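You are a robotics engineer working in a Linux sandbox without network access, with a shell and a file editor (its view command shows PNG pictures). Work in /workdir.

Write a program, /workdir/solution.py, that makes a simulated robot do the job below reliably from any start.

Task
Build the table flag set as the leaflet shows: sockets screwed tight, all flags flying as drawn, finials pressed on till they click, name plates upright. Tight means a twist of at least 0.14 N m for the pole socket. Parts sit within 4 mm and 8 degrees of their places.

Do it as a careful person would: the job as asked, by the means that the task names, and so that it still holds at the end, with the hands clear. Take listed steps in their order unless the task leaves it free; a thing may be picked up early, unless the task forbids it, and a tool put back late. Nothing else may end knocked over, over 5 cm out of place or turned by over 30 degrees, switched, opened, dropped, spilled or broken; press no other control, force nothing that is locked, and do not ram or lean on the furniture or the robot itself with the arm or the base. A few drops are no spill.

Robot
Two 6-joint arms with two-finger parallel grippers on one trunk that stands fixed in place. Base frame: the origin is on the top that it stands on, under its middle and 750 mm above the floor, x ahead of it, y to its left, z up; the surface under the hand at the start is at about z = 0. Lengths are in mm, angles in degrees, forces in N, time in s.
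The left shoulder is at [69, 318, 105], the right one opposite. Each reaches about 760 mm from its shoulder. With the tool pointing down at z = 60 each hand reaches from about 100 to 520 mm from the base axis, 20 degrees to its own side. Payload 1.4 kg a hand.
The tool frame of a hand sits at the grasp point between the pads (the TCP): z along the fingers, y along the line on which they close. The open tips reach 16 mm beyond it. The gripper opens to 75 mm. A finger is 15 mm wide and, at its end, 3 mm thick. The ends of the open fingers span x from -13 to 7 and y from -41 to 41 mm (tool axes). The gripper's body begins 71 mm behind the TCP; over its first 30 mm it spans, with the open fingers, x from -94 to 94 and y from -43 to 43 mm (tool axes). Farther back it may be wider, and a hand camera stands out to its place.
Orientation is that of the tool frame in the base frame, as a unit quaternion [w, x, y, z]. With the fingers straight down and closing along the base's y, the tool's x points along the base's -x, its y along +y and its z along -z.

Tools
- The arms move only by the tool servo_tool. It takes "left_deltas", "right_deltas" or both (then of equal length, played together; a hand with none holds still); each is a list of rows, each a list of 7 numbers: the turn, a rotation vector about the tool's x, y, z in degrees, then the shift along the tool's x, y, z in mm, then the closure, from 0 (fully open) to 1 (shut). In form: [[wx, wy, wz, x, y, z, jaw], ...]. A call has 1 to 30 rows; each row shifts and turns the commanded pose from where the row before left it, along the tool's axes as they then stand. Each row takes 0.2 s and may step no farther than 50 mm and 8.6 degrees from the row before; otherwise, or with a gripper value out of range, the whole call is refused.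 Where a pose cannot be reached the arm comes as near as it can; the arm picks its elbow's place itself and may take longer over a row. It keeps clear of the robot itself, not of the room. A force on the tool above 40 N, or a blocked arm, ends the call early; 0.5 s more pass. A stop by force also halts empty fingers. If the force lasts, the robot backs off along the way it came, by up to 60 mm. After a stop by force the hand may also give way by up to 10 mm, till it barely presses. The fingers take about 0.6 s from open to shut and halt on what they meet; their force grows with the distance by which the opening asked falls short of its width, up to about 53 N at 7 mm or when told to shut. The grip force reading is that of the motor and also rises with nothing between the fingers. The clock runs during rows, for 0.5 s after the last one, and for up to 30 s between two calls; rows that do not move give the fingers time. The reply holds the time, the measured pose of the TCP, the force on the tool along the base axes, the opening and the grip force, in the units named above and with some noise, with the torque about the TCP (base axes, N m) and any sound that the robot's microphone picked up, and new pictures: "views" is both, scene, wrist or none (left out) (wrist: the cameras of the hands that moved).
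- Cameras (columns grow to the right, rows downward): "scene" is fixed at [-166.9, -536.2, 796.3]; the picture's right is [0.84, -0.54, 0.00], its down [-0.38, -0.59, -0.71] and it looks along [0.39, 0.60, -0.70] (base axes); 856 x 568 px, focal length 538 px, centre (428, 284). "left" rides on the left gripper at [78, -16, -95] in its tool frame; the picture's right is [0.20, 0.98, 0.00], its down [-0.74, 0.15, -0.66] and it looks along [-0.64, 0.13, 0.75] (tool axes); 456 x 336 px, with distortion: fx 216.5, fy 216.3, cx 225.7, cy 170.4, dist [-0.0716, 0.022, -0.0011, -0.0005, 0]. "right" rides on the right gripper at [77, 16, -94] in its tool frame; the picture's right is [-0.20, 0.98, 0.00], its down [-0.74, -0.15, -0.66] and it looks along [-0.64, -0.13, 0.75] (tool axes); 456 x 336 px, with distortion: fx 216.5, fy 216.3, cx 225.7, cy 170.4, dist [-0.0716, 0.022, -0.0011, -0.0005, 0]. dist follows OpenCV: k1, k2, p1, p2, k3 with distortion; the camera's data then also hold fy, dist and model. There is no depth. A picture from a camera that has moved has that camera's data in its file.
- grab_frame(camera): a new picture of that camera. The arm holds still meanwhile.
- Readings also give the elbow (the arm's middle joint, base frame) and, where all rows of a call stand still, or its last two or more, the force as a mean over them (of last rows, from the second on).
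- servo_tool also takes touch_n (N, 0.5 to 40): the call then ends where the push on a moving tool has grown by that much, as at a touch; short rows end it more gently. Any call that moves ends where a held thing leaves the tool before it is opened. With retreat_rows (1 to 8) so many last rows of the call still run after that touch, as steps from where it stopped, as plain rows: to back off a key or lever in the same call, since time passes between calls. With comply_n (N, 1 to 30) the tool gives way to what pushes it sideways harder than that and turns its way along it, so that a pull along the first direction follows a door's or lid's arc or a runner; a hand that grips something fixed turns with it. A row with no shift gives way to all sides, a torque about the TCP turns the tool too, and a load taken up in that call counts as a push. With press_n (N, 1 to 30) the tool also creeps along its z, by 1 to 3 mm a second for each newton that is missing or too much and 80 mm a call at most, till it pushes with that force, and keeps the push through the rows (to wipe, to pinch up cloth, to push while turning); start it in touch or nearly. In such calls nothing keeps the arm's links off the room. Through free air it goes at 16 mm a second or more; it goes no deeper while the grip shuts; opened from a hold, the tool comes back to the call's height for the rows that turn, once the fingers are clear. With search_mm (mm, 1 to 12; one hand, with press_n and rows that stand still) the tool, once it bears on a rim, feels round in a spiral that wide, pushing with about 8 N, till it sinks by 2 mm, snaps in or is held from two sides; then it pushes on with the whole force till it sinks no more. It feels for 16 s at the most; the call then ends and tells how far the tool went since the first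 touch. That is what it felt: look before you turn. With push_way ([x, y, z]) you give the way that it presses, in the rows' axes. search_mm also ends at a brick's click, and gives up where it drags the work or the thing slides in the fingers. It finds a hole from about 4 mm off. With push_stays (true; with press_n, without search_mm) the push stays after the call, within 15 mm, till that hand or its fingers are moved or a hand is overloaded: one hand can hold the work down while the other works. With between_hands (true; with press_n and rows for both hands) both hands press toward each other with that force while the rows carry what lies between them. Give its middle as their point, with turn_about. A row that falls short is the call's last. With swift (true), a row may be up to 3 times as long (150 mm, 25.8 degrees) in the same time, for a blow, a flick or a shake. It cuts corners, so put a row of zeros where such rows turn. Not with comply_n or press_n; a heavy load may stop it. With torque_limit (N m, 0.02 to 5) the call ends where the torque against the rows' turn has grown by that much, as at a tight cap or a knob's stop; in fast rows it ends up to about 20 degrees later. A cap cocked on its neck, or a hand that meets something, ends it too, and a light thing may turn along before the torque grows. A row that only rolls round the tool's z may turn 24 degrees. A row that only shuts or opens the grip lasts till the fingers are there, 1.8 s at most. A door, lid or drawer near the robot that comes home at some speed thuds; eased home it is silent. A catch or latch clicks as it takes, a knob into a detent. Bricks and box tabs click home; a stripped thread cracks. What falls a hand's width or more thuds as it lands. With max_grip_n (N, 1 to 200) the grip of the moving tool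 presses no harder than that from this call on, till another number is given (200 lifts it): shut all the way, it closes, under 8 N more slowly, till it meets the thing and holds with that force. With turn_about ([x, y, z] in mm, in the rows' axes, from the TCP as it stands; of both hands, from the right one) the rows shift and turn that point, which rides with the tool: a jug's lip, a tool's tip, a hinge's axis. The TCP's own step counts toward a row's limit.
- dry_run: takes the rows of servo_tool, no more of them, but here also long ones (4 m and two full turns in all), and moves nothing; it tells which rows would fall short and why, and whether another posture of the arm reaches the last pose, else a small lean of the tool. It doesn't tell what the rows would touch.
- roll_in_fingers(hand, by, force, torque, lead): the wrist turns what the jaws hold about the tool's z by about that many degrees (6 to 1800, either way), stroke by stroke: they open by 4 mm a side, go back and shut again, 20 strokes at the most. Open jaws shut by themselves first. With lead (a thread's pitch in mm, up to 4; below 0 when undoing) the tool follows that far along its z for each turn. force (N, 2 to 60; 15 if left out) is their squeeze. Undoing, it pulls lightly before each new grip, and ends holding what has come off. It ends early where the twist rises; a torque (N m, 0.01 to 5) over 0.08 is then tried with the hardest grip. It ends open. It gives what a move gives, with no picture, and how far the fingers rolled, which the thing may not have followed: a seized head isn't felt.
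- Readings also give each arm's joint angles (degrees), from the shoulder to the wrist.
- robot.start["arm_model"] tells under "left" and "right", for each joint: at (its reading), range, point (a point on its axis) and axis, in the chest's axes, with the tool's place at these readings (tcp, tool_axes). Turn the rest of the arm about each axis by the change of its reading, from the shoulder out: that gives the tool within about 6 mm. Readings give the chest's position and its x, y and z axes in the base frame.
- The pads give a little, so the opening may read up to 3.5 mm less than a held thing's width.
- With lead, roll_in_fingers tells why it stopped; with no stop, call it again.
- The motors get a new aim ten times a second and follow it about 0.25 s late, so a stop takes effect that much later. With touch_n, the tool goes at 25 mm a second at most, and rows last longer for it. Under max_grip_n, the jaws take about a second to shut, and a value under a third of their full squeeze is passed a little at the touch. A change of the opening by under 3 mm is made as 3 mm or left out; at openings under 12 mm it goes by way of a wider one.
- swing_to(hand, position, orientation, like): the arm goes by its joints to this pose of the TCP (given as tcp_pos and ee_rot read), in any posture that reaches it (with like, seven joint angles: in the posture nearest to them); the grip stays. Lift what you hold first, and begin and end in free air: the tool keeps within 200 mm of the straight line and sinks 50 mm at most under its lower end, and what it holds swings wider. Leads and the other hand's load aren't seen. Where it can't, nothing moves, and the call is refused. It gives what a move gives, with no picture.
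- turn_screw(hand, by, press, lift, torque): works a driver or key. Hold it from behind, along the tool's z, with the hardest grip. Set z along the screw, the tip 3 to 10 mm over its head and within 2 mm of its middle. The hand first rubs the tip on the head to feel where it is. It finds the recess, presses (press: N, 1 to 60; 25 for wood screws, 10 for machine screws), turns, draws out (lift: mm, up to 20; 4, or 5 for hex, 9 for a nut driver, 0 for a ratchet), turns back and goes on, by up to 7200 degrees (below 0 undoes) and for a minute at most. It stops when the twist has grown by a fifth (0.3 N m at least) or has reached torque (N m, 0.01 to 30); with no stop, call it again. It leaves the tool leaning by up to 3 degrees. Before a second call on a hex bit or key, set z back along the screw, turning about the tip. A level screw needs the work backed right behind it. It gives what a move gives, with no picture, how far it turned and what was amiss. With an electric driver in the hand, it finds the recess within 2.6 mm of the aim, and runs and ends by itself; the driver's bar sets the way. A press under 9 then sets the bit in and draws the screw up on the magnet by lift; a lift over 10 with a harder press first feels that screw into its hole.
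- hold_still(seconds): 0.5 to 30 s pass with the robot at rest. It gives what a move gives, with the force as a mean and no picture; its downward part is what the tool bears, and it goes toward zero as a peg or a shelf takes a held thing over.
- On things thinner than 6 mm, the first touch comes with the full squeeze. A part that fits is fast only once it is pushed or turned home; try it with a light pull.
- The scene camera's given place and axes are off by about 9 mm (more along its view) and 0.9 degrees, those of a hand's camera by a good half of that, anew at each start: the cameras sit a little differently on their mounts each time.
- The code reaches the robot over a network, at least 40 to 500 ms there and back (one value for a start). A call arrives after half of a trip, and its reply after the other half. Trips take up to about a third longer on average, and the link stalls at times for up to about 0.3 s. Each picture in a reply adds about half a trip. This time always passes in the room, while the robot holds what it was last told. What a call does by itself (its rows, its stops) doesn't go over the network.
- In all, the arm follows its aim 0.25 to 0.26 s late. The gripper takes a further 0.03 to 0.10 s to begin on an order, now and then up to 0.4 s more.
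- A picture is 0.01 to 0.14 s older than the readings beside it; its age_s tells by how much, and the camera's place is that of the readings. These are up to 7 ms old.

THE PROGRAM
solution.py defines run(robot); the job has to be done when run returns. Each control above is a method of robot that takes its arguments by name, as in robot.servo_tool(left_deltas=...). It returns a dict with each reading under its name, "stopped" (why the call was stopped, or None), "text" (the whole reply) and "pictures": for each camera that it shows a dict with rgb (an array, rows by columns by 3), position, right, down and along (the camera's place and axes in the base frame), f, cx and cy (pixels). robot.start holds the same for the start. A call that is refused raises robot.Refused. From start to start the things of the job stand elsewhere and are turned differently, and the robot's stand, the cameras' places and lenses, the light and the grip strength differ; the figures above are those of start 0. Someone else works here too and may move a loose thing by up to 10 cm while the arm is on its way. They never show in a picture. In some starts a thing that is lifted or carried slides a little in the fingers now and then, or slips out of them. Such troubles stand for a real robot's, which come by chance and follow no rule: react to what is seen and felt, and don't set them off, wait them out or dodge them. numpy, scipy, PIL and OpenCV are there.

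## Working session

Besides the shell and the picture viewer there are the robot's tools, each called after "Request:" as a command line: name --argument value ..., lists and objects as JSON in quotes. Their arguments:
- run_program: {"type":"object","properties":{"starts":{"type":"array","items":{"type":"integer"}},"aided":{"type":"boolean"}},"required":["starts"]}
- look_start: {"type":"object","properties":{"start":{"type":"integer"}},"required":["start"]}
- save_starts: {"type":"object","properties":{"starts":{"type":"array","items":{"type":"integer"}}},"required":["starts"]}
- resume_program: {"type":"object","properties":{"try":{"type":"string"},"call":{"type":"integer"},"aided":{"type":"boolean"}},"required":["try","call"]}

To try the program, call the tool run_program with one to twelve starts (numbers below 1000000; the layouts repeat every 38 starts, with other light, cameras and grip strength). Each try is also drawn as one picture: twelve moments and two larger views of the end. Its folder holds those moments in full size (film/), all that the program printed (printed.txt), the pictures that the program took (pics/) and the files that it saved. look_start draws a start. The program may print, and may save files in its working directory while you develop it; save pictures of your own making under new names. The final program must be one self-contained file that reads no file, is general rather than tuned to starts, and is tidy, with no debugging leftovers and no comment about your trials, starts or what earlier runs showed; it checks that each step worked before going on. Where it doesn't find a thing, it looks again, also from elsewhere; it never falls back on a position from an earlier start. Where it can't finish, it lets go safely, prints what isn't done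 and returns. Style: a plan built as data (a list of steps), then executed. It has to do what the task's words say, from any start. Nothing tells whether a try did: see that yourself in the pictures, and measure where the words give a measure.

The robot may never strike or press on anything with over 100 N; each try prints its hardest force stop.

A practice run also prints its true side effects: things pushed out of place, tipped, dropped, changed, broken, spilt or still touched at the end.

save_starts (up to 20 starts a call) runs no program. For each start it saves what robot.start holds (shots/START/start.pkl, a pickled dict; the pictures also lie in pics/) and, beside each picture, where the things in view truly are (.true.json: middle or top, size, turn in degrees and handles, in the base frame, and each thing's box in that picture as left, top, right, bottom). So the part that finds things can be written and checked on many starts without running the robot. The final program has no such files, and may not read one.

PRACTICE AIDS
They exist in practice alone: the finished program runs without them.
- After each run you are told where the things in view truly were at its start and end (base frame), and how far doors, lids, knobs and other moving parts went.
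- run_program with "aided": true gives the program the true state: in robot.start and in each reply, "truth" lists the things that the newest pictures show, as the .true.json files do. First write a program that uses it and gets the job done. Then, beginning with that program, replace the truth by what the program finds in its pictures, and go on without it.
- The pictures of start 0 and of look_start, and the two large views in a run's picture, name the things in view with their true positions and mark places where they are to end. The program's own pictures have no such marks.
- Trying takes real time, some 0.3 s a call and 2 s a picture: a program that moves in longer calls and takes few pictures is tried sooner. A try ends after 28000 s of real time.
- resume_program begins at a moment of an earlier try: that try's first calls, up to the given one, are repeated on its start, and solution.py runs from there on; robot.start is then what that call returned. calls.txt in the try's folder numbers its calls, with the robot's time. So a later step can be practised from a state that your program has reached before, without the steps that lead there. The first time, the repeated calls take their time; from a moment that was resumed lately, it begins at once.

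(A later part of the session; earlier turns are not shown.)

```bash
cd /workdir && cat src/l_handling.py
```

```text
# ---------------------------------------------------------------- finding a part again

def look_round(cell, point, distance, count, views=(), **options):
    """The given views of a point and so many more, each from another side."""
    views = list(views)
    for _ in range(count):
        views.append(cell.look_at(point, distance, apart_from=views, **options))
    return views


def alike(one, other, kind):
    """Whether two poses of a kind of thing are about the same."""
    axis = [kind.middle, kind.middle + (0, 0, 15), kind.middle + (15 * (kind.size[X] > kind.size[Y] + 1), 0, 0)]
    return length(carry(one, axis) - carry(other, axis)).max() < 6


def carrier(cell, thing):
    """The board that a thing stands or lies on, if any."""
    feet = carry(thing.pose, thing.kind.corners)
    return next((board for board in cell.all(POLE_BOARD, FLAG_BOARD) if board is not thing and board.distance(feet).min() < 3), None)


def locate(cell, thing):
    """Finds a thing afresh from near, and gives the views. If it is not where it was, the hands look ever farther round."""
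    kind, others, board = thing.kind, cell.others(thing), carrier(cell, thing)
    for _ in range(3):
        spot, views, reach = thing.middle(), [], 10 + 0.4 * kind.size.max()
        for count in (2, 1, 1):
            views = look_round(cell, spot, 150 + 0.4 * kind.size.max(), count, views, skip=[thing])
            known = fit_thing(kind, thing.pose, views, others)
            racked = kind in (POLE, *PLATES) and known.support > 0.6
            found = [known] + ([] if racked else search(kind, views, spot - reach, spot + reach, others))
            if not any(seen.support > 0.75 for seen in found):
                found += second_opinions(max(found, key=Thing.merit), views, others)
            best = max(found, key=lambda seen: seen.merit() + 0.06 * (seen is known))
            print(f"    {kind.name} scores {best.score:.2f} {best.support:.2f} (known {known.score:.2f} {known.support:.2f}), {length(best.middle() - spot):.1f} mm from where it was, lean {lean(best.pose):.0f}")
            if best.score < 0.2 or best.support > 0.7 and (len(views) > 2 or best.score > SURE and alike(best.pose, thing.pose, kind)):
                break
        if (best.score > 0.6 * SURE and kind.colours or best.support > 0.6) and length(best.middle() - spot) < 2 * reach:
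            reversed_pole = kind is POLE and best.pose[:3, Z] @ thing.pose[:3, Z] < -0.5  # its ends look all but alike
            thing.pose, thing.score = best.pose @ (shift(z=kind.size[Z] + 3.4) @ turn(X, 180) if reversed_pole else np.eye(4)), best.score
            if kind is FLAGS[0]:
                thing.pose = stars_up(thing, [view.without(cell.all(*FLAGS[1:])) for view in views])
            return views
        print(f"the {kind.name} is not where it was")
        if board and not kind.colours:
            find_again(cell, board)
            board = None
            continue
        cell.views = look_round(cell, spot, 290, 2)
        found = search(kind, cell.views + views, spot - 170, spot + 170, others)
        if not found or found[0].score < 0.6 * SURE:
            cell.things = others
            try:
                found = find_for_sure(cell, kind, 1, *TABLE)
            finally:
                cell.things = others + [thing]
        thing.pose, cell.views = found[0].pose, []
    raise Trouble(f"the {kind.name} doesn't show clearly")


def move_along(cell, stand, to):
    """Sets the base or a board to a new pose, with all that is on it."""
    change = twist(untwist(to @ inverse(stand.pose)))
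    load = cell.mounted.values() if stand is cell.base else [thing for thing in cell.loose(*PARTS) if carrier(cell, thing) is stand]
    for thing in (stand, *load):
        thing.pose = change @ thing.pose


def find_again(cell, stand):
    """Looks for the base or a board that has been moved; a board is taken to have turned the least that its outline allows."""
    known = stand.pose
    try:
        locate(cell, stand)
    finally:
        found, stand.pose = stand.pose, known
    half_turn = 180 * (stand is not cell.base and abs(wrap(heading(found) - heading(known))) > 90)
    move_along(cell, stand, found @ turn(Z, half_turn))


def sight_stand(cell, stand, views, point):
    """The base or a board as the views show it near a point."""
    def fitted(aside):
        return fit_thing(stand.kind, shift(*stand.pose[:2, 3]) @ turn(Z, heading(stand.pose)) @ shift(*aside), views, cell.others(stand),
                         (3, 3, 0.8, 0.15, 0.15, 0.6), (6, 4, 3, 2), carry(inverse(stand.pose), [point])[0])

    seen = fitted((0, 0))
    if seen.support < 0.75:
        other = max(map(fitted, ((-7, 0), (7, 0), (-15, 0), (15, 0), (0, -7), (0, 7))), key=lambda seen: np.nan_to_num(seen.support))
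        seen = other if other.support > seen.support + 0.1 else seen
    print(f"    {stand.kind.name} seen {seen.score:.2f} {seen.support:.2f}", carry(seen.pose @ inverse(stand.pose), [point])[0] - point, offset(seen.pose, stand.pose)[3:])
    return seen


def confirm(cell, thing, view, views):
    """Checks in a new view that a thing is still where the older views showed it, and refines its pose."""
    slack, others = (1.5, 1.5, 1.5, 3, 3, 3), cell.others(thing)
    seen = fit_thing(thing.kind, thing.pose, [view], others, slack, (4, 3, 2))
    before = thing.pose
    if seen.support < (0.3 if cell.troubles else 0.42) and seen.score < 0.8 * min(thing.score, SURE):
        raise Trouble(f"the {thing.kind.name} has moved ({seen.score:.2f} {seen.support:.2f})")
    thing.pose = fit_thing(thing.kind, thing.pose, [view, *views], others, slack, (3, 2, 2)).pose
    print(f"    confirmed {seen.score:.2f} {seen.support:.2f}", offset(thing.pose, before))


# ---------------------------------------------------------------- taking and setting down

def gripping(arm):
    return max(arm.grips.width - (4.5 if arm.grips.width > 6 else 2.6), 0.25) < arm.width < arm.grips.width + 2.5


def check_grip(arm):
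    """Looks how the held thing sits between the pads, and gives the picture."""
    view, thing = arm.look().moved(np.eye(4), 0.05), arm.held
    if arm.width < min(arm.grips.width / 5, 1.5):
        arm.held, thing.pose = None, shift(z=12 - thing.middle()[Z]) @ thing.pose
        raise Trouble(f"the {thing.kind.name} is not between the fingers")
    fit_grasp(arm, [view])
    return view


def likely_turns(kind, start, views, angles):
    """The two turns of a pose about its own z, well apart, that go best with the colours in the views."""
    poses = start @ turn(Z, angles)
    scores = agreement(kind, poses, views)
    return [poses[scores.argmax()], poses[np.where(np.abs(wrap(angles - angles[scores.argmax()])) > 14, scores, -9).argmax()]]


def fit_grasp(arm, views):
    """Sets the held thing to where the views show it, and tells how well they do."""
    kind, before, rolls = arm.held.kind, inverse(arm.grasp), arm.grips.rolls
    frame = turn(Y, -np.degrees(np.arctan2(before[X, Z], before[Z, Z])))  # y along the closing line, z along the part
    pivot = carry(arm.grasp, [(-2, 0, 7)])[0] * (not rolls, not rolls, 1)
    views = [view.moved(frame @ inverse(arm.tool), view.sway) for view in views]

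    def fitted(start, prior, loose=1.0, aside=np.zeros(6)):
        slack = np.array((1.2 * loose, 0.4, 1.2 * loose, 1, 2.5 * loose, 5 if rolls else 1))
        start = nudge(start @ shift(*pivot), aside) @ shift(*-pivot)
        return fit_outline(kind.drawn, start, views, slack, reaches=(4, 3, 2, 2), prior=prior, pivot=pivot)

    starts = [frame @ before]
    if rolls:
        starts += likely_turns(kind, starts[0], views, np.arange(-60, 61, 3))
    prior = frame @ inverse(arm.taken)
    fits = [fitted(start, prior @ turn(Z, rolls * heading(inverse(prior) @ start))) for start in starts]
    best = max(fits, key=lambda fit: fit.support * ramp(fit.count, 0, fits[0].count + 1) + 0.03 * (fit is fits[0]))
    start = best.pose
    if best.support < 0.75:
        slides = np.concatenate([np.column_stack(grid((-4, 0, 4), [0], (-8, -4, 0, 4, 8), [0], (-10, 0, 10), [0])),
                                 np.column_stack(grid((-3, 3), [0], (-3, 3), [0], range(30, 331, 25), [0]))])
        slid = max((fitted(start, None, 2, slide) for slide in slides), key=lambda fit: fit.support * min(fit.count / max(best.count, 1), 1))
        if slid.support > best.support + 0.12:
            print(f"the {kind.name} has slid in the fingers ({best.support:.2f})")
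            best, arm.taken = slid, inverse(slid.pose) @ frame
    print(f"    in hand: width {arm.width:.1f} support {best.support:.2f} n {best.count}", offset(best.pose @ shift(*pivot), frame @ before @ shift(*pivot)), best.spread)
    arm.grasp = twist(untwist(inverse(best.pose) @ frame))
    arm.held.pose = arm.tool @ inverse(arm.grasp)
    return best.support


def side_views(cell, arm, earlier):
    """Pictures of the held part's foot from the other hand, placed by where they show this hand.

    One is enough if the last of the earlier views looks at the foot from the side, too."""
    part, views = arm.held, []
    foot, hand = part.pose[:3, 3], gripper_pieces(arm.tool, arm.width)
    solids = [Solid(carry(T, solid.corners), solid.colour) for solid, T in hand + [(solid, part.pose) for solid in part.kind.drawn]]
    slanting = earlier[-1].shows([foot - 10 * UP]) > 0.5 and unit(earlier[-1].camera[:3, 3] - foot)[Z] < 0.8
    cell.busy = arm
    try:
        for _ in range(3):
            view = cell.look_at(foot, 165, skip=[part], square_to=(earlier + views)[-1], elevation=25)
            fit = fit_outline(solids, best_shift(solids, np.eye(4), [view], 10), [view], (3, 3, 3, 0.05, 0.05, 0.05), reaches=(4, 3, 2), pivot=foot)
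            print(f"    side view {fit.support:.2f} n {fit.count}", fit.pose[:3, 3], "way", unit(view.camera[:3, 3] - foot))
            view = view.moved(inverse(fit.pose), 0.4)
            view.covers = view.covers + hand
            view.open = np.uint8(255) * view.open_area(2)
            views += [view] * (fit.support > 0.4)
            if len(views) + slanting >= 2:
                break
    except Trouble as trouble:
        print(trouble)
    try:
        cell.park(cell.other(arm))
    finally:
        cell.busy = None
    return views


def close_on(arm, thing, grips, grasp):
    """Shuts the fingers on a thing that lies about as planned between them; the pads bring it into their middle."""
    arm.set_opening(0, max_grip_n=grips.force)
    arm.grips = grips
    if not gripping(arm):
        width = arm.width
        arm.set_opening(grips.opening)
        raise Trouble(f"the fingers missed the {thing.kind.name} and shut to {width:.0f} mm")
    arm.held, arm.riders, arm.grasp = thing, {}, grasp @ twist(untwist(inverse(thing.pose @ grasp) @ arm.tool) * (1, 0, 1, 0, 1, 0))
    arm.taken = arm.grasp


def let_go(arm):
    arm.held = None
    arm.set_opening(arm.grips.opening)


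def withdraw(arm, by=APPROACH):
    """Draws the hand back along its fingers, as far as its joints allow."""
    tools = arm.tool @ shift(z=np.linspace(0, -by, 9))
    arm.glide(tools[np.cumprod(arm.leeway(arm.solve(tools[1:])) > 0).sum()], 8)


def take_hold(arm, thing, move):
    """Goes the last stretch to a thing, and shuts the fingers on it."""
    tool = thing.pose @ move.grasp
    arm.glide(tool @ shift(z=-19), 8)
    arm.line_up(tool @ shift(z=-10), tool[:3, Z], 1.1)
    arm.glide(tool @ shift(z=move.grips.press), 4)
    print("    pick miss", offset(arm.tool, tool))
    if length(offset(arm.tool, tool)[3:]) > 2.2 or length(offset(arm.tool, tool)[:3]) > 9:
        raise Trouble(f"the hand doesn't get square to the {thing.kind.name}")
    close_on(arm, thing, move.grips, move.grasp)


def pick(cell, thing, move, views, rise):
    """Takes a thing and lifts it; if its board comes up with it, both are set back."""
    arm, board = move.arm, carrier(cell, thing)
    thing.missed += (thing.pose @ move.grasp,)
    cell.go(arm, arm.solve(thing.pose @ move.grasp @ shift(z=-APPROACH)), move.grips.opening)
    view = arm.look()
    confirm(cell, thing, view, views)
    board_shows = board and sight_stand(cell, board, [view], thing.middle()).support > 0.6
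    take_hold(arm, thing, move)
    taken = arm.tool
    arm.glide(shift(z=rise) @ taken, 8)
    view = check_grip(arm)
    if board_shows and sight_stand(cell, board, [view], taken[:3, 3]).support < 0.3:
        arm.glide(taken, 4)
        let_go(arm)
        cell.lost.add(board)
        raise Trouble(f"the {thing.kind.name} sticks in its {board.kind.name}")
    thing.missed = thing.missed[:-1]


def set_down(cell, move, rise):
    arm = move.arm
    cell.go(arm, arm.solve(shift(z=rise) @ move.goal @ arm.grasp))
    check_grip(arm)
    tool = move.goal @ arm.grasp
    arm.glide(shift(z=14) @ tool, 8)
    arm.line_up(shift(z=5) @ tool, -UP, 1.5, 2)
    arm.glide(tool, 3)
    print("    set down miss", offset(arm.tool, tool))
    thing = arm.held
    let_go(arm)
    thing.pose = move.resting
    withdraw(arm)


# ---------------------------------------------------------------- pushing with a fingertip

POKES = np.array([turn(Z, towards) @ turn(Y, 180 - tilt) @ turn(Z, roll)
                  for towards in range(0, 360, 20) for tilt in (10, 20, 30, 42, 55) for roll in range(0, 360, 30)])
POKE_RISE, SHOVE = 25.0, 45.0


def touching_poses(faces, postures, dip):
    """For each posture of the shut fingers, the tool's poses as their tips touch upright faces, dipped that far below the top.

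    A face's frame sits on its top edge, and its y points the way of the push."""
    tips = moved_balls(postures, SHUT_FINGERS)
    sunk = -dip - (tips[..., 2] - tips[..., 3]).min(-1)
    tips[..., 2] += sunk[:, None]
    dipped = np.sqrt(np.maximum(tips[..., 3] ** 2 - np.maximum(tips[..., 2], 0) ** 2, 0))
    along, ahead = faces[:, :3, X], faces[:, :3, Y]
    reach = np.where(dipped[..., None] > 0, tips[..., :3] @ ahead.T + dipped[..., None], -np.inf).max(1) + 0.6
    middle = np.average(tips[..., :3], 1, np.broadcast_to(dipped[..., None], tips[..., :3].shape)) @ along.T
    return pose(postures[:, None, :3, :3], faces[:, :3, 3] - middle[..., None] * along - reach[..., None] * ahead + sunk[:, None, None] * UP)


def best_poke(space, paths, most):
    """The cost and the posture of the best of these paths of the tool; only the so many that are easiest to reach are looked at."""
    costs = (180 - lean(paths[:, 0])) / 25 + reach_costs(space.arm, paths.reshape(-1, 4, 4), POKE_RISE).reshape(paths.shape[:2]).max(1)
    paths, costs = cheap_first(paths, costs, most)
    for tools in np.swapaxes(paths, 0, 1):
        free = np.isfinite(costs)
        costs[free] += room_costs(space, tools[free], POKE_RISE) / paths.shape[1]
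    return (costs.min(), pose(paths[costs.argmin(), 0, :3, :3])) if len(costs) else (np.inf, None)


def poke(arm, tools):
    """Comes down to the first pose of a path, pushes along it, and leaves upward."""
    arm.glide(tools[0], 6)
    arm.follow(arm.postures(tools[1:]))
    print("    pushed", offset(arm.tool, tools[-1]))
    arm.glide(shift(*(6 * unit(tools[-2, :3, 3] - tools[-1, :3, 3]) + 2 * UP)) @ arm.tool, 4)
    arm.glide(shift(z=POKE_RISE) @ arm.tool, 8)
    withdraw(arm, 22)


def best_shove(cell, errand):
    """An arm, a path of its tool and the way that a lying thing then goes, for a push to where it is easier to take."""
    thing, others, choices = errand.thing, cell.others(errand.thing), []
    body = carry(thing.pose, thing.kind.solids[0].corners)
    middle, top, height = body.mean(0), body[:, Z].max(), np.ptp(body[:, Z])
    points = np.pad(np.concatenate([thing.kind.corners, thing.kind.balls[:, :3]]), ((0, 0), (0, 1)))
    for face in turn(Z, np.arange(0, 360, 20)):
        way = face[:3, Y]
        slides = pose(position=np.outer(np.linspace(0, SHOVE, 8), way))
        gaps = gap_to_things(moved_balls(shift(z=3) @ slides @ thing.pose, points), others)
        if gaps.min() < min(gaps[0], 1) - 0.7:
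            continue
        behind, found = ((middle - body) @ way).max(), []
        faces = shift(*middle[:2], top) @ face @ shift(y=np.array([-behind - 4, SHOVE - height / 2]))
        for dip, arm in itertools.product((height - 3.5, height - 7, height - 10.5), cell.free_arms()):
            if dip > 1.5 and not any(np.isfinite(cost) for cost, *_ in found if dip < height - 4):
                paths = touching_poses(faces, POKES, dip)
                tips = moved_balls(paths, SHUT_FINGERS)
                paths = paths[(gap_to_things(tips, others).min(1) > 1.5) & (gap_to_things(tips[:, 0], [thing]) > 1)]
                found.append((*best_poke(cell.space(arm, work_hand(arm, 0), [thing]), paths, 300), dip, arm) if len(paths) else (np.inf,))
        cost, *best = min(found, key=lambda choice: choice[0], default=(np.inf,))
        if np.isfinite(cost):
            posture, dip, arm = best
            shoved = Thing(thing.kind, slides[-1] @ thing.pose)
            room = min(other.distance(shoved.middle()[None] + 20 * UP)[0] for other in others if other.kind not in (SOCKET, FINIAL))
            cost += min([14] + [costs.min() for *_, costs in holds(cell, errand, shoved)]) - min(room, 70) / 12 + (height - dip) / 4 + cell.rng.random()
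            first, last = touching_poses(faces, posture[None], dip)[0]
            choices.append((cost, arm, nudge(first, offset(last, first) * np.r_[0, eased(14)][:, None]), slides[-1]))
            print("      shove", heading(face, Y), cost, arm.name, dip, room)
    return min(choices, key=lambda choice: choice[0])[1:] if choices else None


def shove(cell, errand, views):
    """Pushes a thing that no hand gets round to where there is more room; tells whether a finger got to it."""
    thing, choice = errand.thing, best_shove(cell, errand)
    if not choice:
        return False
    (arm, tools, slide), before = choice, thing.middle()
    print("    shove", arm.name, before, slide[:3, 3], 180 - lean(tools[0]))
    cell.go(arm, arm.postures(shift(z=POKE_RISE) @ tools[0]), 0)
    confirm(cell, thing, arm.look(), views)
    tools = shift(*thing.middle() - before) @ tools
    arm.line_up(shift(z=14) @ tools[0], -UP, 1.5, 2)
    thing.pose, thing.missed = slide @ thing.pose, ()
    poke(arm, tools)
    return True


# ---------------------------------------------------------------- getting a part into the right grip

@dataclass
class Errand:
    """A thing that is to get to a goal.

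    move(arm, grips, grasps, costs) gives the cheapest Move there, or None. rests are the ways to leave the thing
    on the table between two grips, from the last to the first: its pose, and the leans at which it may be let go."""
    thing: Thing
    grips: tuple
    rise: float
    move: callable
    rests: tuple = ()


LIFT, LOW_LIFT = 35.0, 20.0
LYING_LEANS = (0, -11, 10, -22, 20)


def holds(cell, errand, thing):
    """The ways in which the thing is held or could be taken, as (arm, grips, grasps, costs)."""
    arm = cell.holder(thing)
    if arm:
        return [(arm, arm.grips, arm.grasp[None], np.zeros(1))]
    rise = errand.rise if thing is errand.thing else LIFT
    options = [(arm, grips, *pick_options(cell, arm, thing, grips, rise, [errand.thing])) for arm in cell.arms for grips in errand.grips]
    return [option for option in options if len(option[2])]


def free_spots(cell, thing):
    """Places on the bare table for a thing, far apart, those with most room and nearest to the base first."""
    room = np.min([other.distance(cell.bare + 5 * UP) for other in cell.others(thing)], 0) - min(thing.kind.size.max() / 2, 50)
    worth = np.minimum(room, 55) - 0.06 * length(cell.bare - cell.base.middle()) - 0.12 * np.abs(cell.bare[:, X] - 290)
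    worth[room < 10] = -np.inf
    while np.isfinite(worth.max()):
        spot = cell.bare[worth.argmax()]
        worth[length(cell.bare - spot) < 70] = -np.inf
        yield spot


def resting_moves(cell, thing, options, rest, leans):
    """Moves that leave a thing on the table in a certain way, at one free spot after the other."""
    upright = lean(rest) < 10 and abs(thing.kind.size[X] - thing.kind.size[Y]) < 1
    for spot in itertools.islice(free_spots(cell, thing), 8):
        for yaws in np.split(np.arange(0, 360, 15), 1 if upright else 4):
            yaw, tilt = grid(yaws, leans)
            goals = shift(*spot) @ turn(Z, yaw) @ turn(Y, tilt) @ rest
            goals[:, 2, 3] += 0.5 - carry(goals, thing.kind.corners)[..., 2].min(1)
            free = gap_to_things(moved_balls(shift(z=12) @ goals, thing.kind.balls), cell.others(thing)) > 9
            move = cheapest(cheapest_move(cell, arm, thing, grips, grasps, costs, goals[free], (tilt[free] / 12) ** 2, LIFT)
                            for arm, grips, grasps, costs in options)
            if move:
                move.resting = shift(*spot) @ turn(Z, yaw[np.abs(goals - move.goal).sum((1, 2)).argmin()]) @ rest
                yield move


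def next_move(cell, errand, thing, stops):
    """The first move of a cheap way to the goal with at most so many stops on the table, at the cost of the whole way."""
    options = holds(cell, errand, thing)
    found = [cheapest(errand.move(*option) for option in options)]
    for later, (rest, leans) in enumerate(errand.rests[:stops] if options else ()):
        if any(found):
            break
        for move in itertools.islice(resting_moves(cell, errand.thing, options, rest, leans), 8):
            onward = next_move(cell, errand, Thing(thing.kind, move.resting), later)
            if onward:
                move.cost += onward.cost + 3
                found.append(move)
            if len(found) > (3 if thing is errand.thing else 1):
                break
    return cheapest(found)


def easiest(cell, errands):
    """Of the errands for parts that are all alike, the one whose part is in hand, or else the one that costs least."""
    def cost(errand):
        move = next_move(cell, errand, errand.thing, len(errand.rests))
        return (move.cost if move else 50) + 6 * errand.thing.tries

    errands = [errand for errand in errands if cell.holder(errand.thing)] or errands
    return min(errands, key=cost) if len(errands) > 1 else errands[0]


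def any_grip(arm, grips, grasps, costs):
    """The move of an errand that has no goal but to get the thing into a hand."""
    return Move(costs.min(), arm, grips, grasps[costs.argmin()], np.eye(4)) if len(costs) else None


def best_meeting(cell, giver, errand, away):
    """A posture in which an arm holds out a thing that it carries, and the other arm's move with it, which begins with a shift away."""
    thing, taker, count, found = errand.thing, cell.other(giver), 4000, []
    carried, tools = giver.load()[thing], pose(Rotation.random(count, cell.rng).as_matrix())
    tools[:, :3, 3] = cell.rng.uniform((200, -60, 140), (380, 60, 280), (count, 3)) - tools[:, :3, :3] @ carry(carried, [thing.kind.middle])[0]
    tools, costs = cheap_first(tools, reach_costs(giver, tools, 0) + 2 * giver.side * tools[:, Y, Z] + 2 * cell.rng.random(count), 300)
    for tool, cost in list(zip(*cheap_first(tools, np.where(cell.space(giver).clearance(giver.solve(tools)) > 20, costs, np.inf), 80))):
        for grips in errand.grips:
            space = cell.space(taker, gripper_balls(taker.side, grips.opening), [thing], giver.solve(tool))
            takes = tool @ carried @ np.array([grips.tools, shift(*away) @ grips.tools])
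            free, costs = cheap_first(np.arange(len(grips.tools)), grips.costs + reach_costs(taker, takes[0], 0) + reach_costs(taker, takes[1], 0), 100)
            for some in takes:
                free, costs = cheap_first(free, costs + room_costs(space, some[free], 0), 100)
            move = errand.move(taker, grips, grips.tools[free], cost + costs)
            found += [(giver.solve(tool), move)] * bool(move)
        if len(found) > 20:
            break
    if not found:
        raise Trouble(f"both hands don't get to the {thing.kind.name}")
    return min(found, key=lambda meeting: meeting[1].cost)


def meet(cell, giver, errand, away=(0, 0, 0)):
    """Has the other hand grip a thing that one hand carries; that one is then busy holding it still."""
    thing, (posture, move) = errand.thing, best_meeting(cell, giver, errand, away)
    print("    meet", giver.name, move.cost, move.grips.width, move.grasp[:3, 3])
    cell.go(giver, posture)
    check_grip(giver)
    cell.busy, taker = giver, move.arm
    views = [cell.look_at(thing.middle(), 190, skip=[thing], elevation=35)]
    views.append(cell.look_at(thing.middle(), 190, skip=[thing], apart_from=views, elevation=35))
    cell.go(taker, taker.postures(thing.pose @ move.grasp @ shift(z=-APPROACH)), move.grips.opening)
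    views.append(taker.look())
    for view in views:
        view.covers = view.covers + gripper_pieces(giver.tool, giver.width)
    seen = max((fit_thing(thing.kind, start, views, cell.others(thing), (5, 5, 5, 4, 4, 4))
                for start in (thing.pose, best_shift(thing.kind.drawn, thing.pose, views, 14))), key=lambda seen: seen.score)
    print(f"    offered {seen.score:.2f} {seen.support:.2f}", offset(seen.pose, thing.pose))
    if not seen.support > 0.5:
        raise Trouble(f"the {thing.kind.name} is not where the {giver.name} hand holds it out")
    thing.pose = seen.pose
    take_hold(taker, thing, move)


def hand_over(cell, giver):
    """Of two hands that grip the same load, has the busy one let go and leave."""
    let_go(giver)
    withdraw(giver, 50)
    cell.busy = cell.other(giver)
    cell.park(giver)
    cell.busy = None
    check_grip(cell.other(giver))


def fetch(cell, kind, errand_for, k):
    """Gets a part of a kind into a hand, if need be by way of the table, so that it can go to place k; gives that move."""
    for arm in cell.arms:
        if arm.held is not None and arm.held.kind is not kind:
            put_away(cell, arm)
    errand = easiest(cell, [errand_for(cell, thing, k) for thing in cell.loose(kind)])
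    thing = errand.thing
    thing.tries += 1
    helps = 0
    for _ in range(12):
        holder = cell.holder(thing)
        if not holder:
            views = locate(cell, thing)
            thing.pose = squared_up(thing.pose) if kind in (SOCKET, FINIAL, POLE) else thing.pose
        move = next_move(cell, errand, thing, len(errand.rests))
        if (not move or len(thing.missed) > 1) and not holder and helps < 5 and (kind in (SOCKET, FINIAL) or lean(thing.pose) > 45):
            helps += 1
            if shove(cell, errand, views) or lay_down_pole(cell, thing):
                continue
        if not move:
            raise Trouble(f"no way is found to move the {kind.name}")
        print(f"    move: {move.arm.name} cost {move.cost:.1f} w {move.grips.width} grasp at", move.grasp[:3, 3], f"tilt {180 - lean(move.grasp):.0f} goal", move.goal[:3, 3], f"lean {lean(move.goal):.0f}")
        if not holder:
            pick(cell, thing, move, views, errand.rise)
        elif move.resting is None:
            return move
        else:
            set_down(cell, move, LIFT)
    raise Trouble(f"the {kind.name} can't be got into a fit grip")


def put_away(cell, arm):
    """Leaves what a hand holds on the table."""
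    options = [(arm, arm.grips, arm.grasp[None], np.zeros(1))]
    for rest in arm.held.kind.rests[:0:-1] if arm.held.kind is POLE else arm.held.kind.rests[::-1]:
        for move in resting_moves(cell, arm.held, options, rest, LYING_LEANS):
            return set_down(cell, move, LIFT)
    raise Trouble(f"there is no place to leave the {arm.held.kind.name}")
```

```bash
cd /workdir && cat src/d_vision.py src/h_parts.py src/b_shapes.py
```

```text
# ---------------------------------------------------------------- pictures

FOCAL, CENTRE, FRAME = 240.0, np.array([279.5, 205.5]), (560, 412)


def straighten(picture):
    """A hand camera's picture without its distortion, and which of its pixels are real."""
    lens = np.array([[picture["f"], 0, picture["cx"]], [0, picture.get("fy", picture["f"]), picture["cy"]], [0, 0, 1]])
    ideal = np.array([[FOCAL, 0, CENTRE[0]], [0, FOCAL, CENTRE[1]], [0, 0, 1]])
    u, v = cv2.initUndistortRectifyMap(lens, np.array(picture.get("dist", [0.0] * 5)), None, ideal, FRAME, cv2.CV_32FC1)
    rgb = np.ascontiguousarray(picture["rgb"])
    real = (u > 1) & (u < rgb.shape[1] - 2) & (v > 1) & (v < rgb.shape[0] - 2)
    return cv2.remap(rgb, u, v, cv2.INTER_CUBIC, borderMode=cv2.BORDER_REPLICATE), real


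def sample(image, pixels):
    """The image's values at pixels (rows x columns x 2), 0 outside it."""
    return cv2.remap(image, pixels.astype(np.float32), None, cv2.INTER_LINEAR)


def to_pixels(points):
    return np.where(points[..., 2:] > 15, points[..., :2] / np.maximum(points[..., 2:], 15) * FOCAL + CENTRE, -9)


def to_rays(pixels):
    return np.concatenate([(pixels - CENTRE) / FOCAL, np.ones(pixels.shape[:-1] + (1,))], -1)


class View:
    """A picture with the camera's pose and the pieces of the robot that may hide things in it."""
    sway = 0.6  # how far the camera may be from its place

    def __init__(self, picture):
        self.rgb, self.real = straighten(picture)

    def place(self, tool, camera, gains):
        self.tool, self.camera, self.gains, self.maps = tool, camera, np.float32(gains), {}
        self.covers = gripper_pieces(tool, self.width)
        self.open = np.uint8(255) * self.open_area(2)

    def moved(self, change, sway):
        """The same view with the camera moved, and known to be within sway of there."""
        other = copy.copy(self)
        other.tool, other.camera, other.sway = change @ self.tool, change @ self.camera, sway
        other.covers = [(solid, change @ T) for solid, T in self.covers]
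        return other

    def without(self, things):
        """The same view, with no say about the pixels that these things explain."""
        other = copy.copy(self)
        other.open = np.uint8(255) * self.open_area(1, [piece for thing in things for piece in thing.pieces()]) & self.open
        return other

    def votes(self, colour, pixels):
        """For each pixel a vote from -1 to 1 on the colour, and how much say it has."""
        if colour not in self.maps:
            self.maps[colour] = np.uint8(255 * likeness(self.rgb * self.gains, colour))
        say = sample(self.open, pixels) / np.float32(255)
        return (sample(self.maps[colour], pixels) / np.float32(127.5) - 1) * say, say

    def pixels(self, points):
        return to_pixels(carry(inverse(self.camera), points))

    def shows(self, points):
        """The share of the points that lie in the open part of the picture."""
        return sample(self.open, self.pixels(points)[None]).mean() / 255

    def paint(self, canvas, solid, T, value=1, corner=(0, 0)):
        """Fills the piece's shape in a canvas whose first pixel is the picture's pixel corner."""
        corners = carry(inverse(self.camera) @ T, solid.corners)
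        if corners[:, 2].max() > 25:
            flat = to_pixels(corners if corners[:, 2].min() >= 20 else clip_near(corners)) - corner
            cv2.fillConvexPoly(canvas, cv2.convexHull(np.round(flat * 8).astype(np.int32)), value, shift=3)

    def open_area(self, margin, blockers=()):
        """The pixels that show the room, at least margin from the robot and the blockers."""
        hidden = (~self.real).astype(np.uint8)
        for solid, T in self.covers + list(blockers):
            self.paint(hidden, solid, T)
        return cv2.dilate(hidden, np.ones((2 * margin + 1,) * 2, np.uint8)) == 0

    def depth(self, rays, blockers=()):
        """The depth at which each ray meets the robot or one of the blockers, given as (solid, pose)."""
        nearest = np.full(rays.shape[:-1], np.inf)
        ways = unit(rays.reshape(-1, 3))
        for solid, T in self.covers + list(blockers):
            eye = inverse(T) @ self.camera
            towards = (solid.middle - eye[:3, 3]) @ eye[:3, :3]
            if (ways @ towards).max() > np.sqrt(max(towards @ towards - solid.radius ** 2, 0)) - 1e-6 or length(towards) < solid.radius:
                nearest = np.minimum(nearest, solid.entry(eye[:3, 3], rays @ eye[:3, :3].T))
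        return nearest


@dataclass
class Outline:
    """Points on a thing's outline in one view, and the picture's edges that lie across each."""
    points: np.ndarray
    pixels: np.ndarray
    normals: np.ndarray
    piece: np.ndarray
    edges: np.ndarray = None
    strengths: np.ndarray = None


def trace(solids, T, view, blockers):
    """The part of the outline of solids at pose T that the view can show."""
    to_camera = inverse(view.camera) @ T
    found = []
    for index, solid in enumerate(solids):
        corners = carry(to_camera, solid.corners)
        if solid.colour is None or corners[:, 2].max() < 25:
            continue
        if corners[:, 2].min() < 20:
            corners = clip_near(corners)
        ring = corners[cv2.convexHull(to_pixels(corners).astype(np.float32), returnPoints=False)[:, 0]]
        flat = to_pixels(ring)
        sides = np.roll(flat, -1, 0) - flat
        ends = np.cumsum(length(sides))
        along = np.arange(0.7, ends[-1], np.clip(ends[-1] / 60, 1.5, 7))
        side = np.searchsorted(ends, along)
        share = (1 - (ends[side] - along) / length(sides[side]))[:, None]
        pixels = flat[side] + share * sides[side]
        depth = 1 / ((1 - share) / ring[side, 2:] + share / np.roll(ring, -1, 0)[side, 2:])
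        found.append(np.column_stack([pixels, depth, unit(sides[side])[:, ::-1] * (1, -1), np.full(len(side), index)]))
    found = np.concatenate(found + [np.zeros((0, 6))])
    found = found[(np.abs(found[:, :2] - CENTRE) < CENTRE - 3).all(1)]
    found = found[view.real[found[:, 1].astype(int), found[:, 0].astype(int)]]
    pixels, depth, normals, piece = found[:, :2], found[:, 2], found[:, 3:5], found[:, 5].astype(int)
    rays = to_rays(np.stack([pixels + 2.5 * normals, pixels - 2.5 * normals, pixels + 0.8 * normals]))
    keep = np.ones(len(found), bool)
    eye = inverse(to_camera)
    for index, solid in enumerate(solids):
        alike = np.array([other.colour == solid.colour != "rim" for other in solids])[piece]
        keep &= (solid.entry(eye[:3, 3], rays[2] @ eye[:3, :3].T) >= np.where(alike, np.inf, depth - 0.5)) | (piece == index)
    if keep.any():
        keep &= (view.depth(rays[:2], blockers) > depth - 2).all(0)
    return Outline(carry(eye, rays_at(pixels, depth)[keep]), pixels[keep], normals[keep], piece[keep])


def rays_at(pixels, depth):
    return to_rays(pixels) * depth[:, None]


def clip_near(corners, near=20.0):
    """The corners of what is left of a convex piece beyond the camera's near plane."""
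    front, behind = corners[corners[:, 2] >= near][:, None], corners[corners[:, 2] < near][None]
    cuts = front + (behind - front) * (front[..., 2:] - near) / (front[..., 2:] - behind[..., 2:])
    return np.concatenate([front[:, 0], cuts.reshape(-1, 3)])


def find_edges(outline, solids, view, reach):
    """Notes the four likeliest edges across each outline point, weighed by the colours beside them."""
    steps = np.arange(-reach - 3, reach + 3.1, 0.5)
    across = outline.pixels[:, None] + outline.normals[:, None] * steps[:, None]
    along = outline.normals[:, None, ::-1] * (0.8, -0.8)
    profile = sum(sample(view.rgb, across + k * along).astype(np.float32) for k in (-1, 0, 1)) / 3
    slope = length(profile[:, 7:-5] - profile[:, 5:-7])
    level = length(profile[:, 6:-6]) + 60
    strength = slope / (slope + 0.06 * level)
    colours = np.array([solid.colour or "" for solid in solids])[outline.piece]
    for colour in set(colours) & set(COLOURS):
        rows = colours == colour
        share = likeness(profile[rows] * view.gains, colour)
        inside, outside = np.maximum(share[:, :-12], share[:, 3:-9]), (share[:, 12:] + share[:, 10:-2]) / 2
        strength[rows] *= (0.12 + 0.88 * inside) * (1 - (0 if colour == "pale" else 0.8) * outside)
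    before, here, after = slope[:, :-2], slope[:, 1:-1], slope[:, 2:]
    peaks = np.where((here > before) & (here >= after), strength[:, 1:-1], 0)
    places = steps[7:-7] + 0.25 * (before - after) / np.minimum(before + after - 2 * here, -1e-6)
    best = np.argsort(-peaks, 1)[:, :4]
    outline.strengths = np.take_along_axis(peaks, best, 1)
    outline.edges = np.where(outline.strengths > 0, np.take_along_axis(places, best, 1), 0)


def outline_motion(outline, T, view, centre):
    """How far each outline point moves across its edge (pixels) for each part of a nudge of T round the centre."""
    world = carry(T, outline.points)
    local = carry(inverse(view.camera), world)
    pull = np.column_stack([outline.normals, -(outline.normals * local[:, :2]).sum(1) / local[:, 2]])
    pull = (pull * FOCAL / local[:, 2:]) @ view.camera[:3, :3].T
    return np.column_stack([pull, np.radians(np.cross(world - centre, pull))])


@dataclass
class Fit:
    pose: np.ndarray
    support: float = 0.0
    count: int = 0
    spread: np.ndarray = None


def fit_outline(solids, start, views, slack, blockers=(), reaches=(6, 3, 2), prior=None, pivot=(0, 0, 0)):
    """Moves solids from the start pose till their outline lies on the pictures' edges.

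    slack is how far (mm and degrees, outer axes, round the pivot) the pose may be from the prior.
    The fit's support is the share of the outline that lies on an edge."""
    T, prior, about = start, start if prior is None else prior, shift(*pivot)
    weights = np.concatenate([1 / np.asarray(slack, float) ** 2, np.repeat([1 / view.sway ** 2 for view in views], 3)])
    state, result = np.zeros(len(weights)), Fit(start, spread=np.asarray(slack, float))
    for reach in reaches:
        rows, edges, strengths = [], [], []
        for k, view in enumerate(views):
            outline = trace(solids, T, view, blockers)
            if len(outline.points) < 4:
                continue
            find_edges(outline, solids, view, reach + (1 if len(views) > 1 else 0))
            motion = outline_motion(outline, T, view, (T @ about)[:3, 3])
            rows.append(np.zeros((len(motion), len(weights))))
            rows[-1][:, :6], rows[-1][:, 6 + 3 * k:9 + 3 * k] = motion, motion[:, :3]
            edges.append(outline.edges)
            strengths.append(outline.strengths)
        if not rows:
            return Fit(T, spread=result.spread)
        rows, edges, strengths = map(np.concatenate, (rows, edges, strengths))
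        away = np.concatenate([offset(T @ about, prior @ about), np.zeros(3 * len(views))])
        state[:6] = 0
        for blur in np.geomspace(reach / 1.6, max(0.45, reach / 5), 6):
            belief = strengths * np.exp(-0.5 * ((edges - (rows @ state)[:, None]) / blur) ** 2)
            trust = belief.sum(1) / (belief.sum(1) + 0.15)
            target = (belief * edges).sum(1) / (belief.sum(1) + 1e-9)
            weighted = rows.T * (trust / (1.5 * blur) ** 2)
            normal = weighted @ rows + np.diag(weights)
            state = np.linalg.solve(normal, weighted @ target - weights * away)
        T = nudge(T @ about, state[:6]) @ inverse(about)
        close = (strengths * np.exp(-0.5 * ((edges - (rows @ state)[:, None]) / 0.8) ** 2)).max(1)
        result = Fit(T, float(np.minimum(close / 0.45, 1).mean()), len(rows), np.sqrt(np.diag(np.linalg.inv(normal))[:6]))
    return result


def best_shift(solids, T, views, reach):
    """The pose moved, by up to reach and without turning, to where the outline of the solids lies best on the views' edges."""
    steps = np.arange(-reach, reach + 0.1, reach / 20)
    moves = np.column_stack(grid(steps, steps, steps))
    worth = -0.06 * (length(moves) / reach) ** 2
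    for view in views:
        bare = copy.copy(view)
        bare.covers = []
        outline = trace(solids, T, bare, ())
        if len(outline.points) > 8:
            middle = carry(T, outline.points).mean(0)
            slides = view.pixels(middle + moves) - view.pixels([middle])
            span = int(min(np.abs(slides).max(), 40)) + 1
            pixels = outline.pixels[:, None] + np.column_stack(grid(*[np.arange(-span, span + 1)] * 2))[:, ::-1]
            across, along = (length(sample(view.rgb, pixels + way[:, None]).astype(np.float32) - sample(view.rgb, pixels - way[:, None]))
                             for way in (0.8 * outline.normals, outline.normals[:, ::-1] * (0.8, -0.8)))
            slope = np.maximum(across - along, 0)
            votes = (slope / (slope + 0.08 * (length(sample(view.rgb, pixels).astype(np.float32)) + 60)) - 0.2) * sample(view.open, pixels) / 255
            scores = cv2.dilate(np.float32(votes.mean(0).reshape(2 * span + 1, -1)), np.ones((1 + 2 * (len(views) > 1),) * 2, np.uint8))
            worth += sample(cv2.GaussianBlur(scores, (0, 0), 0.6), (slides + span).reshape(len(steps), -1, 2)).ravel()
    return shift(*moves[worth.argmax()]) @ T


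# ---------------------------------------------------------------- the set's parts
# A part's frame sits at the middle of its foot, z up. The base's x runs to the right as the leaflet shows it.

BASE_TOP, STUD_TOP, SLOT_TOP, BOARD_TOP, HOLDER_TOP = 22.0, 33.0, 30.0, 8.0, 34.0
STUDS = ((-135, 18), (-30, 18), (75, 18))
SLOTS = ((-95, -30), (110, -30))
HOLDERS = ((-60, 70), (0, 70), (60, 70))
RACKS = ((0, -90), (0, -55))
PLINTH = Solid([(x * (164.7 - short), y * (44.4 - narrow), z) for x in (1, -1) for y in (1, -1) for z, short, narrow in
                ((0, 0.6, 0.6), (0.6, 0, 0.6), (0.6, 0.6, 0), (19.2, 0, 1.8), (19.2, 1.8, 0), (21, 1.8, 1.8))], "mahogany")
BASE = Kind("base", [PLINTH] + [lathe([(21, 2.6), (33.5, 2.6)], "steel", at) for at in STUDS]
            + [box((x - 48.6, x + 48.6), (y - 6.7, y + 6.7), *layer) for x, y in SLOTS for layer in (((21, 29.6),), ((29.65, 29.7), "brass"))],
            ("mahogany", "brass"), rims=[box((x - 46.1, x + 46.1), (y - 3.5, y + 3.5), (29.75, 29.8), "rim") for x, y in SLOTS])
SLAB = box((-99.4, 99.4), (-109.6, 109.6), (0, BOARD_TOP), "wood")
BOARD = Kind("board", [SLAB], ("wood",))
POLE_BOARD = Kind("pole board", [SLAB] + [lathe([(BOARD_TOP, 10), (HOLDER_TOP, 10)], None, at) for at in HOLDERS], ("wood",))
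FLAG_BOARD = Kind("flag board", [SLAB] + [lathe([(BOARD_TOP, 4), (33, 4)], None, (x, 83)) for x in (-60, 0, 60)]
                  + [box((x - 50, x + 50), (y - 7, y + 7), (BOARD_TOP, 18)) for x, y in RACKS], ("wood",))
SOCKET = Kind("socket", [lathe([(0, 13.5), (14, 13.5)], "brass"), lathe([(14, 8.65), (38, 8.65)], "brass")],
              ("brass",), ((0, 0), (0, 101), (0, 180)), [rim(38.05, 8.6), rim(38.15, 4.2), rim(-0.05, 13.4), rim(-0.15, 3), rim(14.05, 13.4)])
FINIAL = Kind("finial", [lathe([(0, 7.15), (9, 7.2), (12, 7.75), (15, 7.6), (18, 6.2), (27.5, 0.3)], "brass")],
              ("brass",), ((0, 0), (0, 86), (0, 106)), [rim(-0.05, 7.1), rim(-0.15, 4.3)])
POLE = Kind("pole", [lathe([(0, 3.85), (157, 3.85), (158, 3.1)], "steel"), lathe([(78.6, 6.4), (82.8, 6.4)], "steel")], (), ((0, 0), (0, 90)))
POLE_END = lathe([(-13, 3.85), (-1, 3.85), (0, 3.1)], "steel")
BARE_TOP = Kind("pole top", [POLE_END, lathe([(-50, 3.85), (-13, 3.85)], "steel"), lathe([(-158, 3.85), (-50, 3.85)])], rims=[rim(0.05, 3.2)])
CLAD_TOP = Kind("pole top", [POLE_END, lathe([(-38, 7.3), (-15, 7.3)], "sleeve"), lathe([(-75, 7.3), (-38, 7.3)])], rims=[rim(0.05, 3.2)])


def flag(name, bands, emblem=None):
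    """A flag from its bands as (bottom, top, colour) and its emblem as (x, z, half width, half height, colour)."""
    solids = [lathe([(0, 7.3), (60, 7.3)], "pale")] + [box((7, 90.8), (-0.6, 0.6), band[:2], band[2]) for band in bands]
    if emblem:
        x, z, wide, high, colour = emblem
        solids.append(Solid([(x + wide * np.cos(a), y, z + high * np.sin(a)) for a in np.radians(range(0, 360, 30)) for y in (-0.7, 0.7)], colour))
    return Kind(name, solids, tuple(dict.fromkeys(solid.colour for solid in solids[1:] + solids[:1])), ((0, 0), (90, 0), (-90, 0)), [rim(-0.05, 7.2)])


FLAGS = (flag("Chinese flag", [(2, 58, "red")], (21, 44.5, 5, 5, "brass")),
         flag("office flag", [(10.5, 58, "blue"), (6.5, 10.5, "brass"), (2, 6.5, "blue")], (48.5, 36, 17, 14, "pale")),
         flag("German flag", [(20.7, 39.3, "red"), (2, 20.7, "brass"), (39.3, 58, "black")]))
PLATES = (Kind("China plate", [box((-44.7, 44.7), (-1.9, 1.9), (0, 34.2), "brass")], ("brass",), ((0, 0), (90, 0))),
          Kind("Germany plate", [box((-44.7, 44.7), (-1.9, 1.9), (0, 34.2), "steel")], (), ((0, 0), (90, 0))))
PARTS = (SOCKET, POLE, FINIAL, *FLAGS, *PLATES)

HEAP = Solid([(15 + long * np.cos(a), wide * np.sin(a), z) for z, long, wide in ((45, 135, 100), (95, 120, 90), (150, 60, 50))
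              for a in np.radians(range(0, 360, 30))])
TRAY = Kind("laundry tray", [box((-145.5, 145.5), (-109.5, 109.5), (0, 61), "grey"), HEAP])
LEADS = Kind("tray of leads", [box((-107, 107), (-258, 258), (0, 10.5), "black")], ("black",))
LEAFLET = Kind("leaflet", [box((-230, 230), (0, 325), (-25, 3))])


# ---------------------------------------------------------------- shapes

class Solid:
    """A convex piece of a thing, with the colour that the cameras should see on it."""

    def __init__(self, corners, colour=None):
        self.corners, self.colour = np.asarray(corners, float), colour
        planes = ConvexHull(self.corners).equations
        self.planes = planes[np.unique(planes.round(3), axis=0, return_index=True)[1]]
        self.low, self.high = self.corners.min(0), self.corners.max(0)
        self.middle = (self.low + self.high) / 2
        self.radius = length(self.corners - self.middle).max()

    def distance(self, points):
        """The distance of points from the piece, a little short near its edges; below 0 inside."""
        return (points @ self.planes[:, :3].T + self.planes[:, 3]).max(-1)

    def entry(self, eye, rays):
        """How far along each ray the piece begins; infinite where the ray misses it."""
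        rate = rays @ self.planes[:, :3].T
        reach = -(self.planes[:, :3] @ eye + self.planes[:, 3]) / np.where(np.abs(rate) < 1e-9, 1e-9, rate)
        first, last = np.where(rate < 0, reach, 0).max(-1), np.where(rate < 0, np.inf, reach).min(-1)
        return np.where(first < last, first, np.inf)

    def skin(self, count):
        """Points spread over the piece's surface, and their outward normals, each as long as the area it stands for."""
        hull, order = ConvexHull(self.corners), np.arange(count)
        a, b, c = self.corners[hull.simplices].transpose(1, 0, 2)
        areas = np.cumsum(length(np.cross(b - a, c - a))) / 2
        face = np.searchsorted(areas, (order + 0.5) / count * areas[-1])
        out, across = np.sqrt(order * 0.7549 % 1)[:, None], (order * 0.5698 % 1)[:, None]
        points = a[face] + out * (b[face] - a[face] + across * (c[face] - b[face]))
        return points, hull.equations[face, :3] * areas[-1] / count

    def balls(self):
        """Spheres (x, y, z, radius) that fill the piece's box."""
        half = (self.high - self.low) / 2
        radius = half.min()
        spans = [np.linspace(-h + radius, h - radius, int(np.ceil(2 * (h - radius) / max(1.5 * radius, 9) - 0.2)) + 1) for h in half]
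        centres = np.column_stack(grid(*spans)) + self.middle
        return np.column_stack([centres, np.full(len(centres), radius)])


def box(xs, ys, zs, colour=None):
    return Solid(np.column_stack(grid(xs, ys, zs)), colour)


def lathe(profile, colour=None, at=(0, 0)):
    """A round piece from (height, radius) pairs."""
    angles = np.radians(np.arange(0, 360, 20))
    return Solid([(at[0] + 1.01 * r * np.cos(a), at[1] + 1.01 * r * np.sin(a), z) for z, r in profile for a in angles], colour)


def rim(height, radius):
    return lathe([(height - 0.03, radius), (height + 0.03, radius)], "rim")


class Kind:
    """A sort of thing: its pieces, the colours that give it away, the ways it may rest, as (roll, pitch), and its inner edges."""

    def __init__(self, name, solids, colours=(), rests=((0, 0),), rims=()):
        self.name, self.solids, self.colours, self.drawn = name, solids, colours, solids + list(rims)
        self.corners = np.concatenate([solid.corners for solid in solids])
        self.balls = np.concatenate([solid.balls() for solid in solids])
        self.middle, self.size = (self.corners.min(0) + self.corners.max(0)) / 2, np.ptp(self.corners, axis=0)
        self.rests = np.array([turn(X, roll) @ turn(Y, pitch) @ shift(*-self.middle) for roll, pitch in rests])
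        self.rests[:, 2, 3] -= carry(self.rests, self.corners)[..., 2].min(1)
        self.skin = {colour: np.zeros((0, 6)) for colour in colours}
        for solid in solids:
            if solid.colour in colours:
                points, normals = solid.skin(int(np.clip(solid.radius ** 2 / 25, 60, 900)))
                bare = np.all([other.distance(points + 0.05 * unit(normals)) > 0 for other in solids], 0)
                self.skin[solid.colour] = np.concatenate([self.skin[solid.colour], np.hstack([points, normals])[bare]])
        self.area = sum(length(skin[:, 3:]).sum() for skin in self.skin.values()) / 4


@dataclass(eq=False)
class Thing:
    kind: Kind
    pose: np.ndarray
    score: float = 0.0
    support: float = 0.0
    tries: int = 0  # how often a hand has set out for it
    missed: tuple = ()  # the tool poses at which a grip on it has failed

    def pieces(self):
        return [(solid, self.pose) for solid in self.kind.solids]

    def merit(self):
        """How likely this pose is among others of the same thing, by the pictures and by the ways in which it can rest."""
        return self.score + np.nan_to_num(self.support) - 0.25 * ramp(np.abs(lean(self.kind.rests) - lean(self.pose)).min(), 8, 25)

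    def bounds(self):
        corners = carry(self.pose, self.kind.corners)
        return corners.min(0), corners.max(0)

    def at(self, *point):
        return carry(self.pose, [point])[0]

    def middle(self):
        return self.at(*self.kind.middle)

    def distance(self, points):
        local = carry(inverse(self.pose), points)
        return np.min([solid.distance(local) for solid in self.kind.solids], 0)


def obstacle(name, solids, at=np.eye(4)):
    return Thing(Kind(name, solids), at)


# ---------------------------------------------------------------- the robot's own shape

OPENING, TIP = 75.0, 15.7
# A finger's cross-sections in tool axes: z, front x, back x, thickness.
FINGER = np.array([(TIP, 5.8, -5.6, 2.7), (-11.5, 6, -28.5, 7.4), (-38, 6, -47, 18.5), (-50, 6, -90, 23), (-62, 6, -92, 23)])
FINGER_PIECES = {side: [Solid([(x, side * y, z) for z, front, back, thick in FINGER[k:k + 2] for x in (front, back) for y in (0, thick)], "grip")
                        for k in range(4)] for side in (1, -1)}
PALM = box((-94, 13), (-45, 45), (-105, -52))


def finger_balls():
    balls = []
    for z, count in ((14.3, 4), (10, 4), (5, 4), (0, 4), (-6, 5), (-13, 5), (-21, 4), (-30, 4), (-40, 4), (-54, 6)):
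        front, back, thick = (np.interp(-z, -FINGER[:, 0], FINGER[:, k]) for k in (1, 2, 3))
        balls += [(x, thick / 2, z, thick / 2) for x in np.linspace(front - thick / 2, back + thick / 2, count)]
    return np.array(balls)


FINGER_BALLS = finger_balls()
SHUT_FINGERS = np.concatenate([FINGER_BALLS, FINGER_BALLS * (1, -1, 1, 1)])
FINGER_HULL = np.array([(-5, 0, 0, 22), (-25, 0, -35, 38)])
HAND_BALLS = np.array([(x, y, -73, 14) for x in (-82, -56, -30, -4) for y in (-31, -10, 10, 31)]
                      + [(-83, y, -100, 14) for y in (-25, 0, 25)] + [(-44, 0, z, 32) for z in (-100, -130, -165)]
                      + [(x, 0, -122 + (x + 15) / 8, 13) for x in (-5, 15, 35, 55, 70)])
# The robot keeps this wider hull of a hand off its own shoulders and feet, and then falls short of the pose asked.
GUARDED_HULL = np.array([(-10, 33, 4, 23), (-10, -33, 4, 23), (-10, 37, -61, 31), (-10, -37, -61, 31), (-55, 0, -64, 66)])
GUARDED_FEET = np.array([(60, 300 * side + y, 10, 48) for side in (1, -1) for y in (-72, -36, 0, 36, 72)])
LINK_BALLS = (np.array([(0, 0, -75, 50), (5, 0, -35, 46), (20, 0, 0, 48)]),
              np.array([(0, 0, z, 38) for z in (50, 95, 140, 185, 225)] + [(0, 0, 264, 48)]),
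              np.array([(-35, 0, 35, 42)] + [(-60, 0, z, 33) for z in (75, 115, 155, 195)] + [(-60, 0, 245, 38)]),
              np.array([(0, 0, 74, 34), (-58, 0, 74, 40), (-45, 0, 35, 30)]))


def moved_balls(T, balls):
    centres = carry(T, balls[:, :3])
    return np.concatenate([centres, np.broadcast_to(balls[:, 3:], centres.shape[:-1] + (1,))], -1)


def gripper_balls(side, width):
    fingers = FINGER_BALLS + (0, width / 2, 0, 0)
    return np.concatenate([fingers, fingers * (1, -1, 1, 1), HAND_BALLS, [(88, -18 * side, -107, 24)]])


def gripper_pieces(tool, width):
    return [(PALM, tool)] + [(piece, tool @ shift(y=side * width / 2)) for side in (1, -1) for piece in FINGER_PIECES[side]]
```

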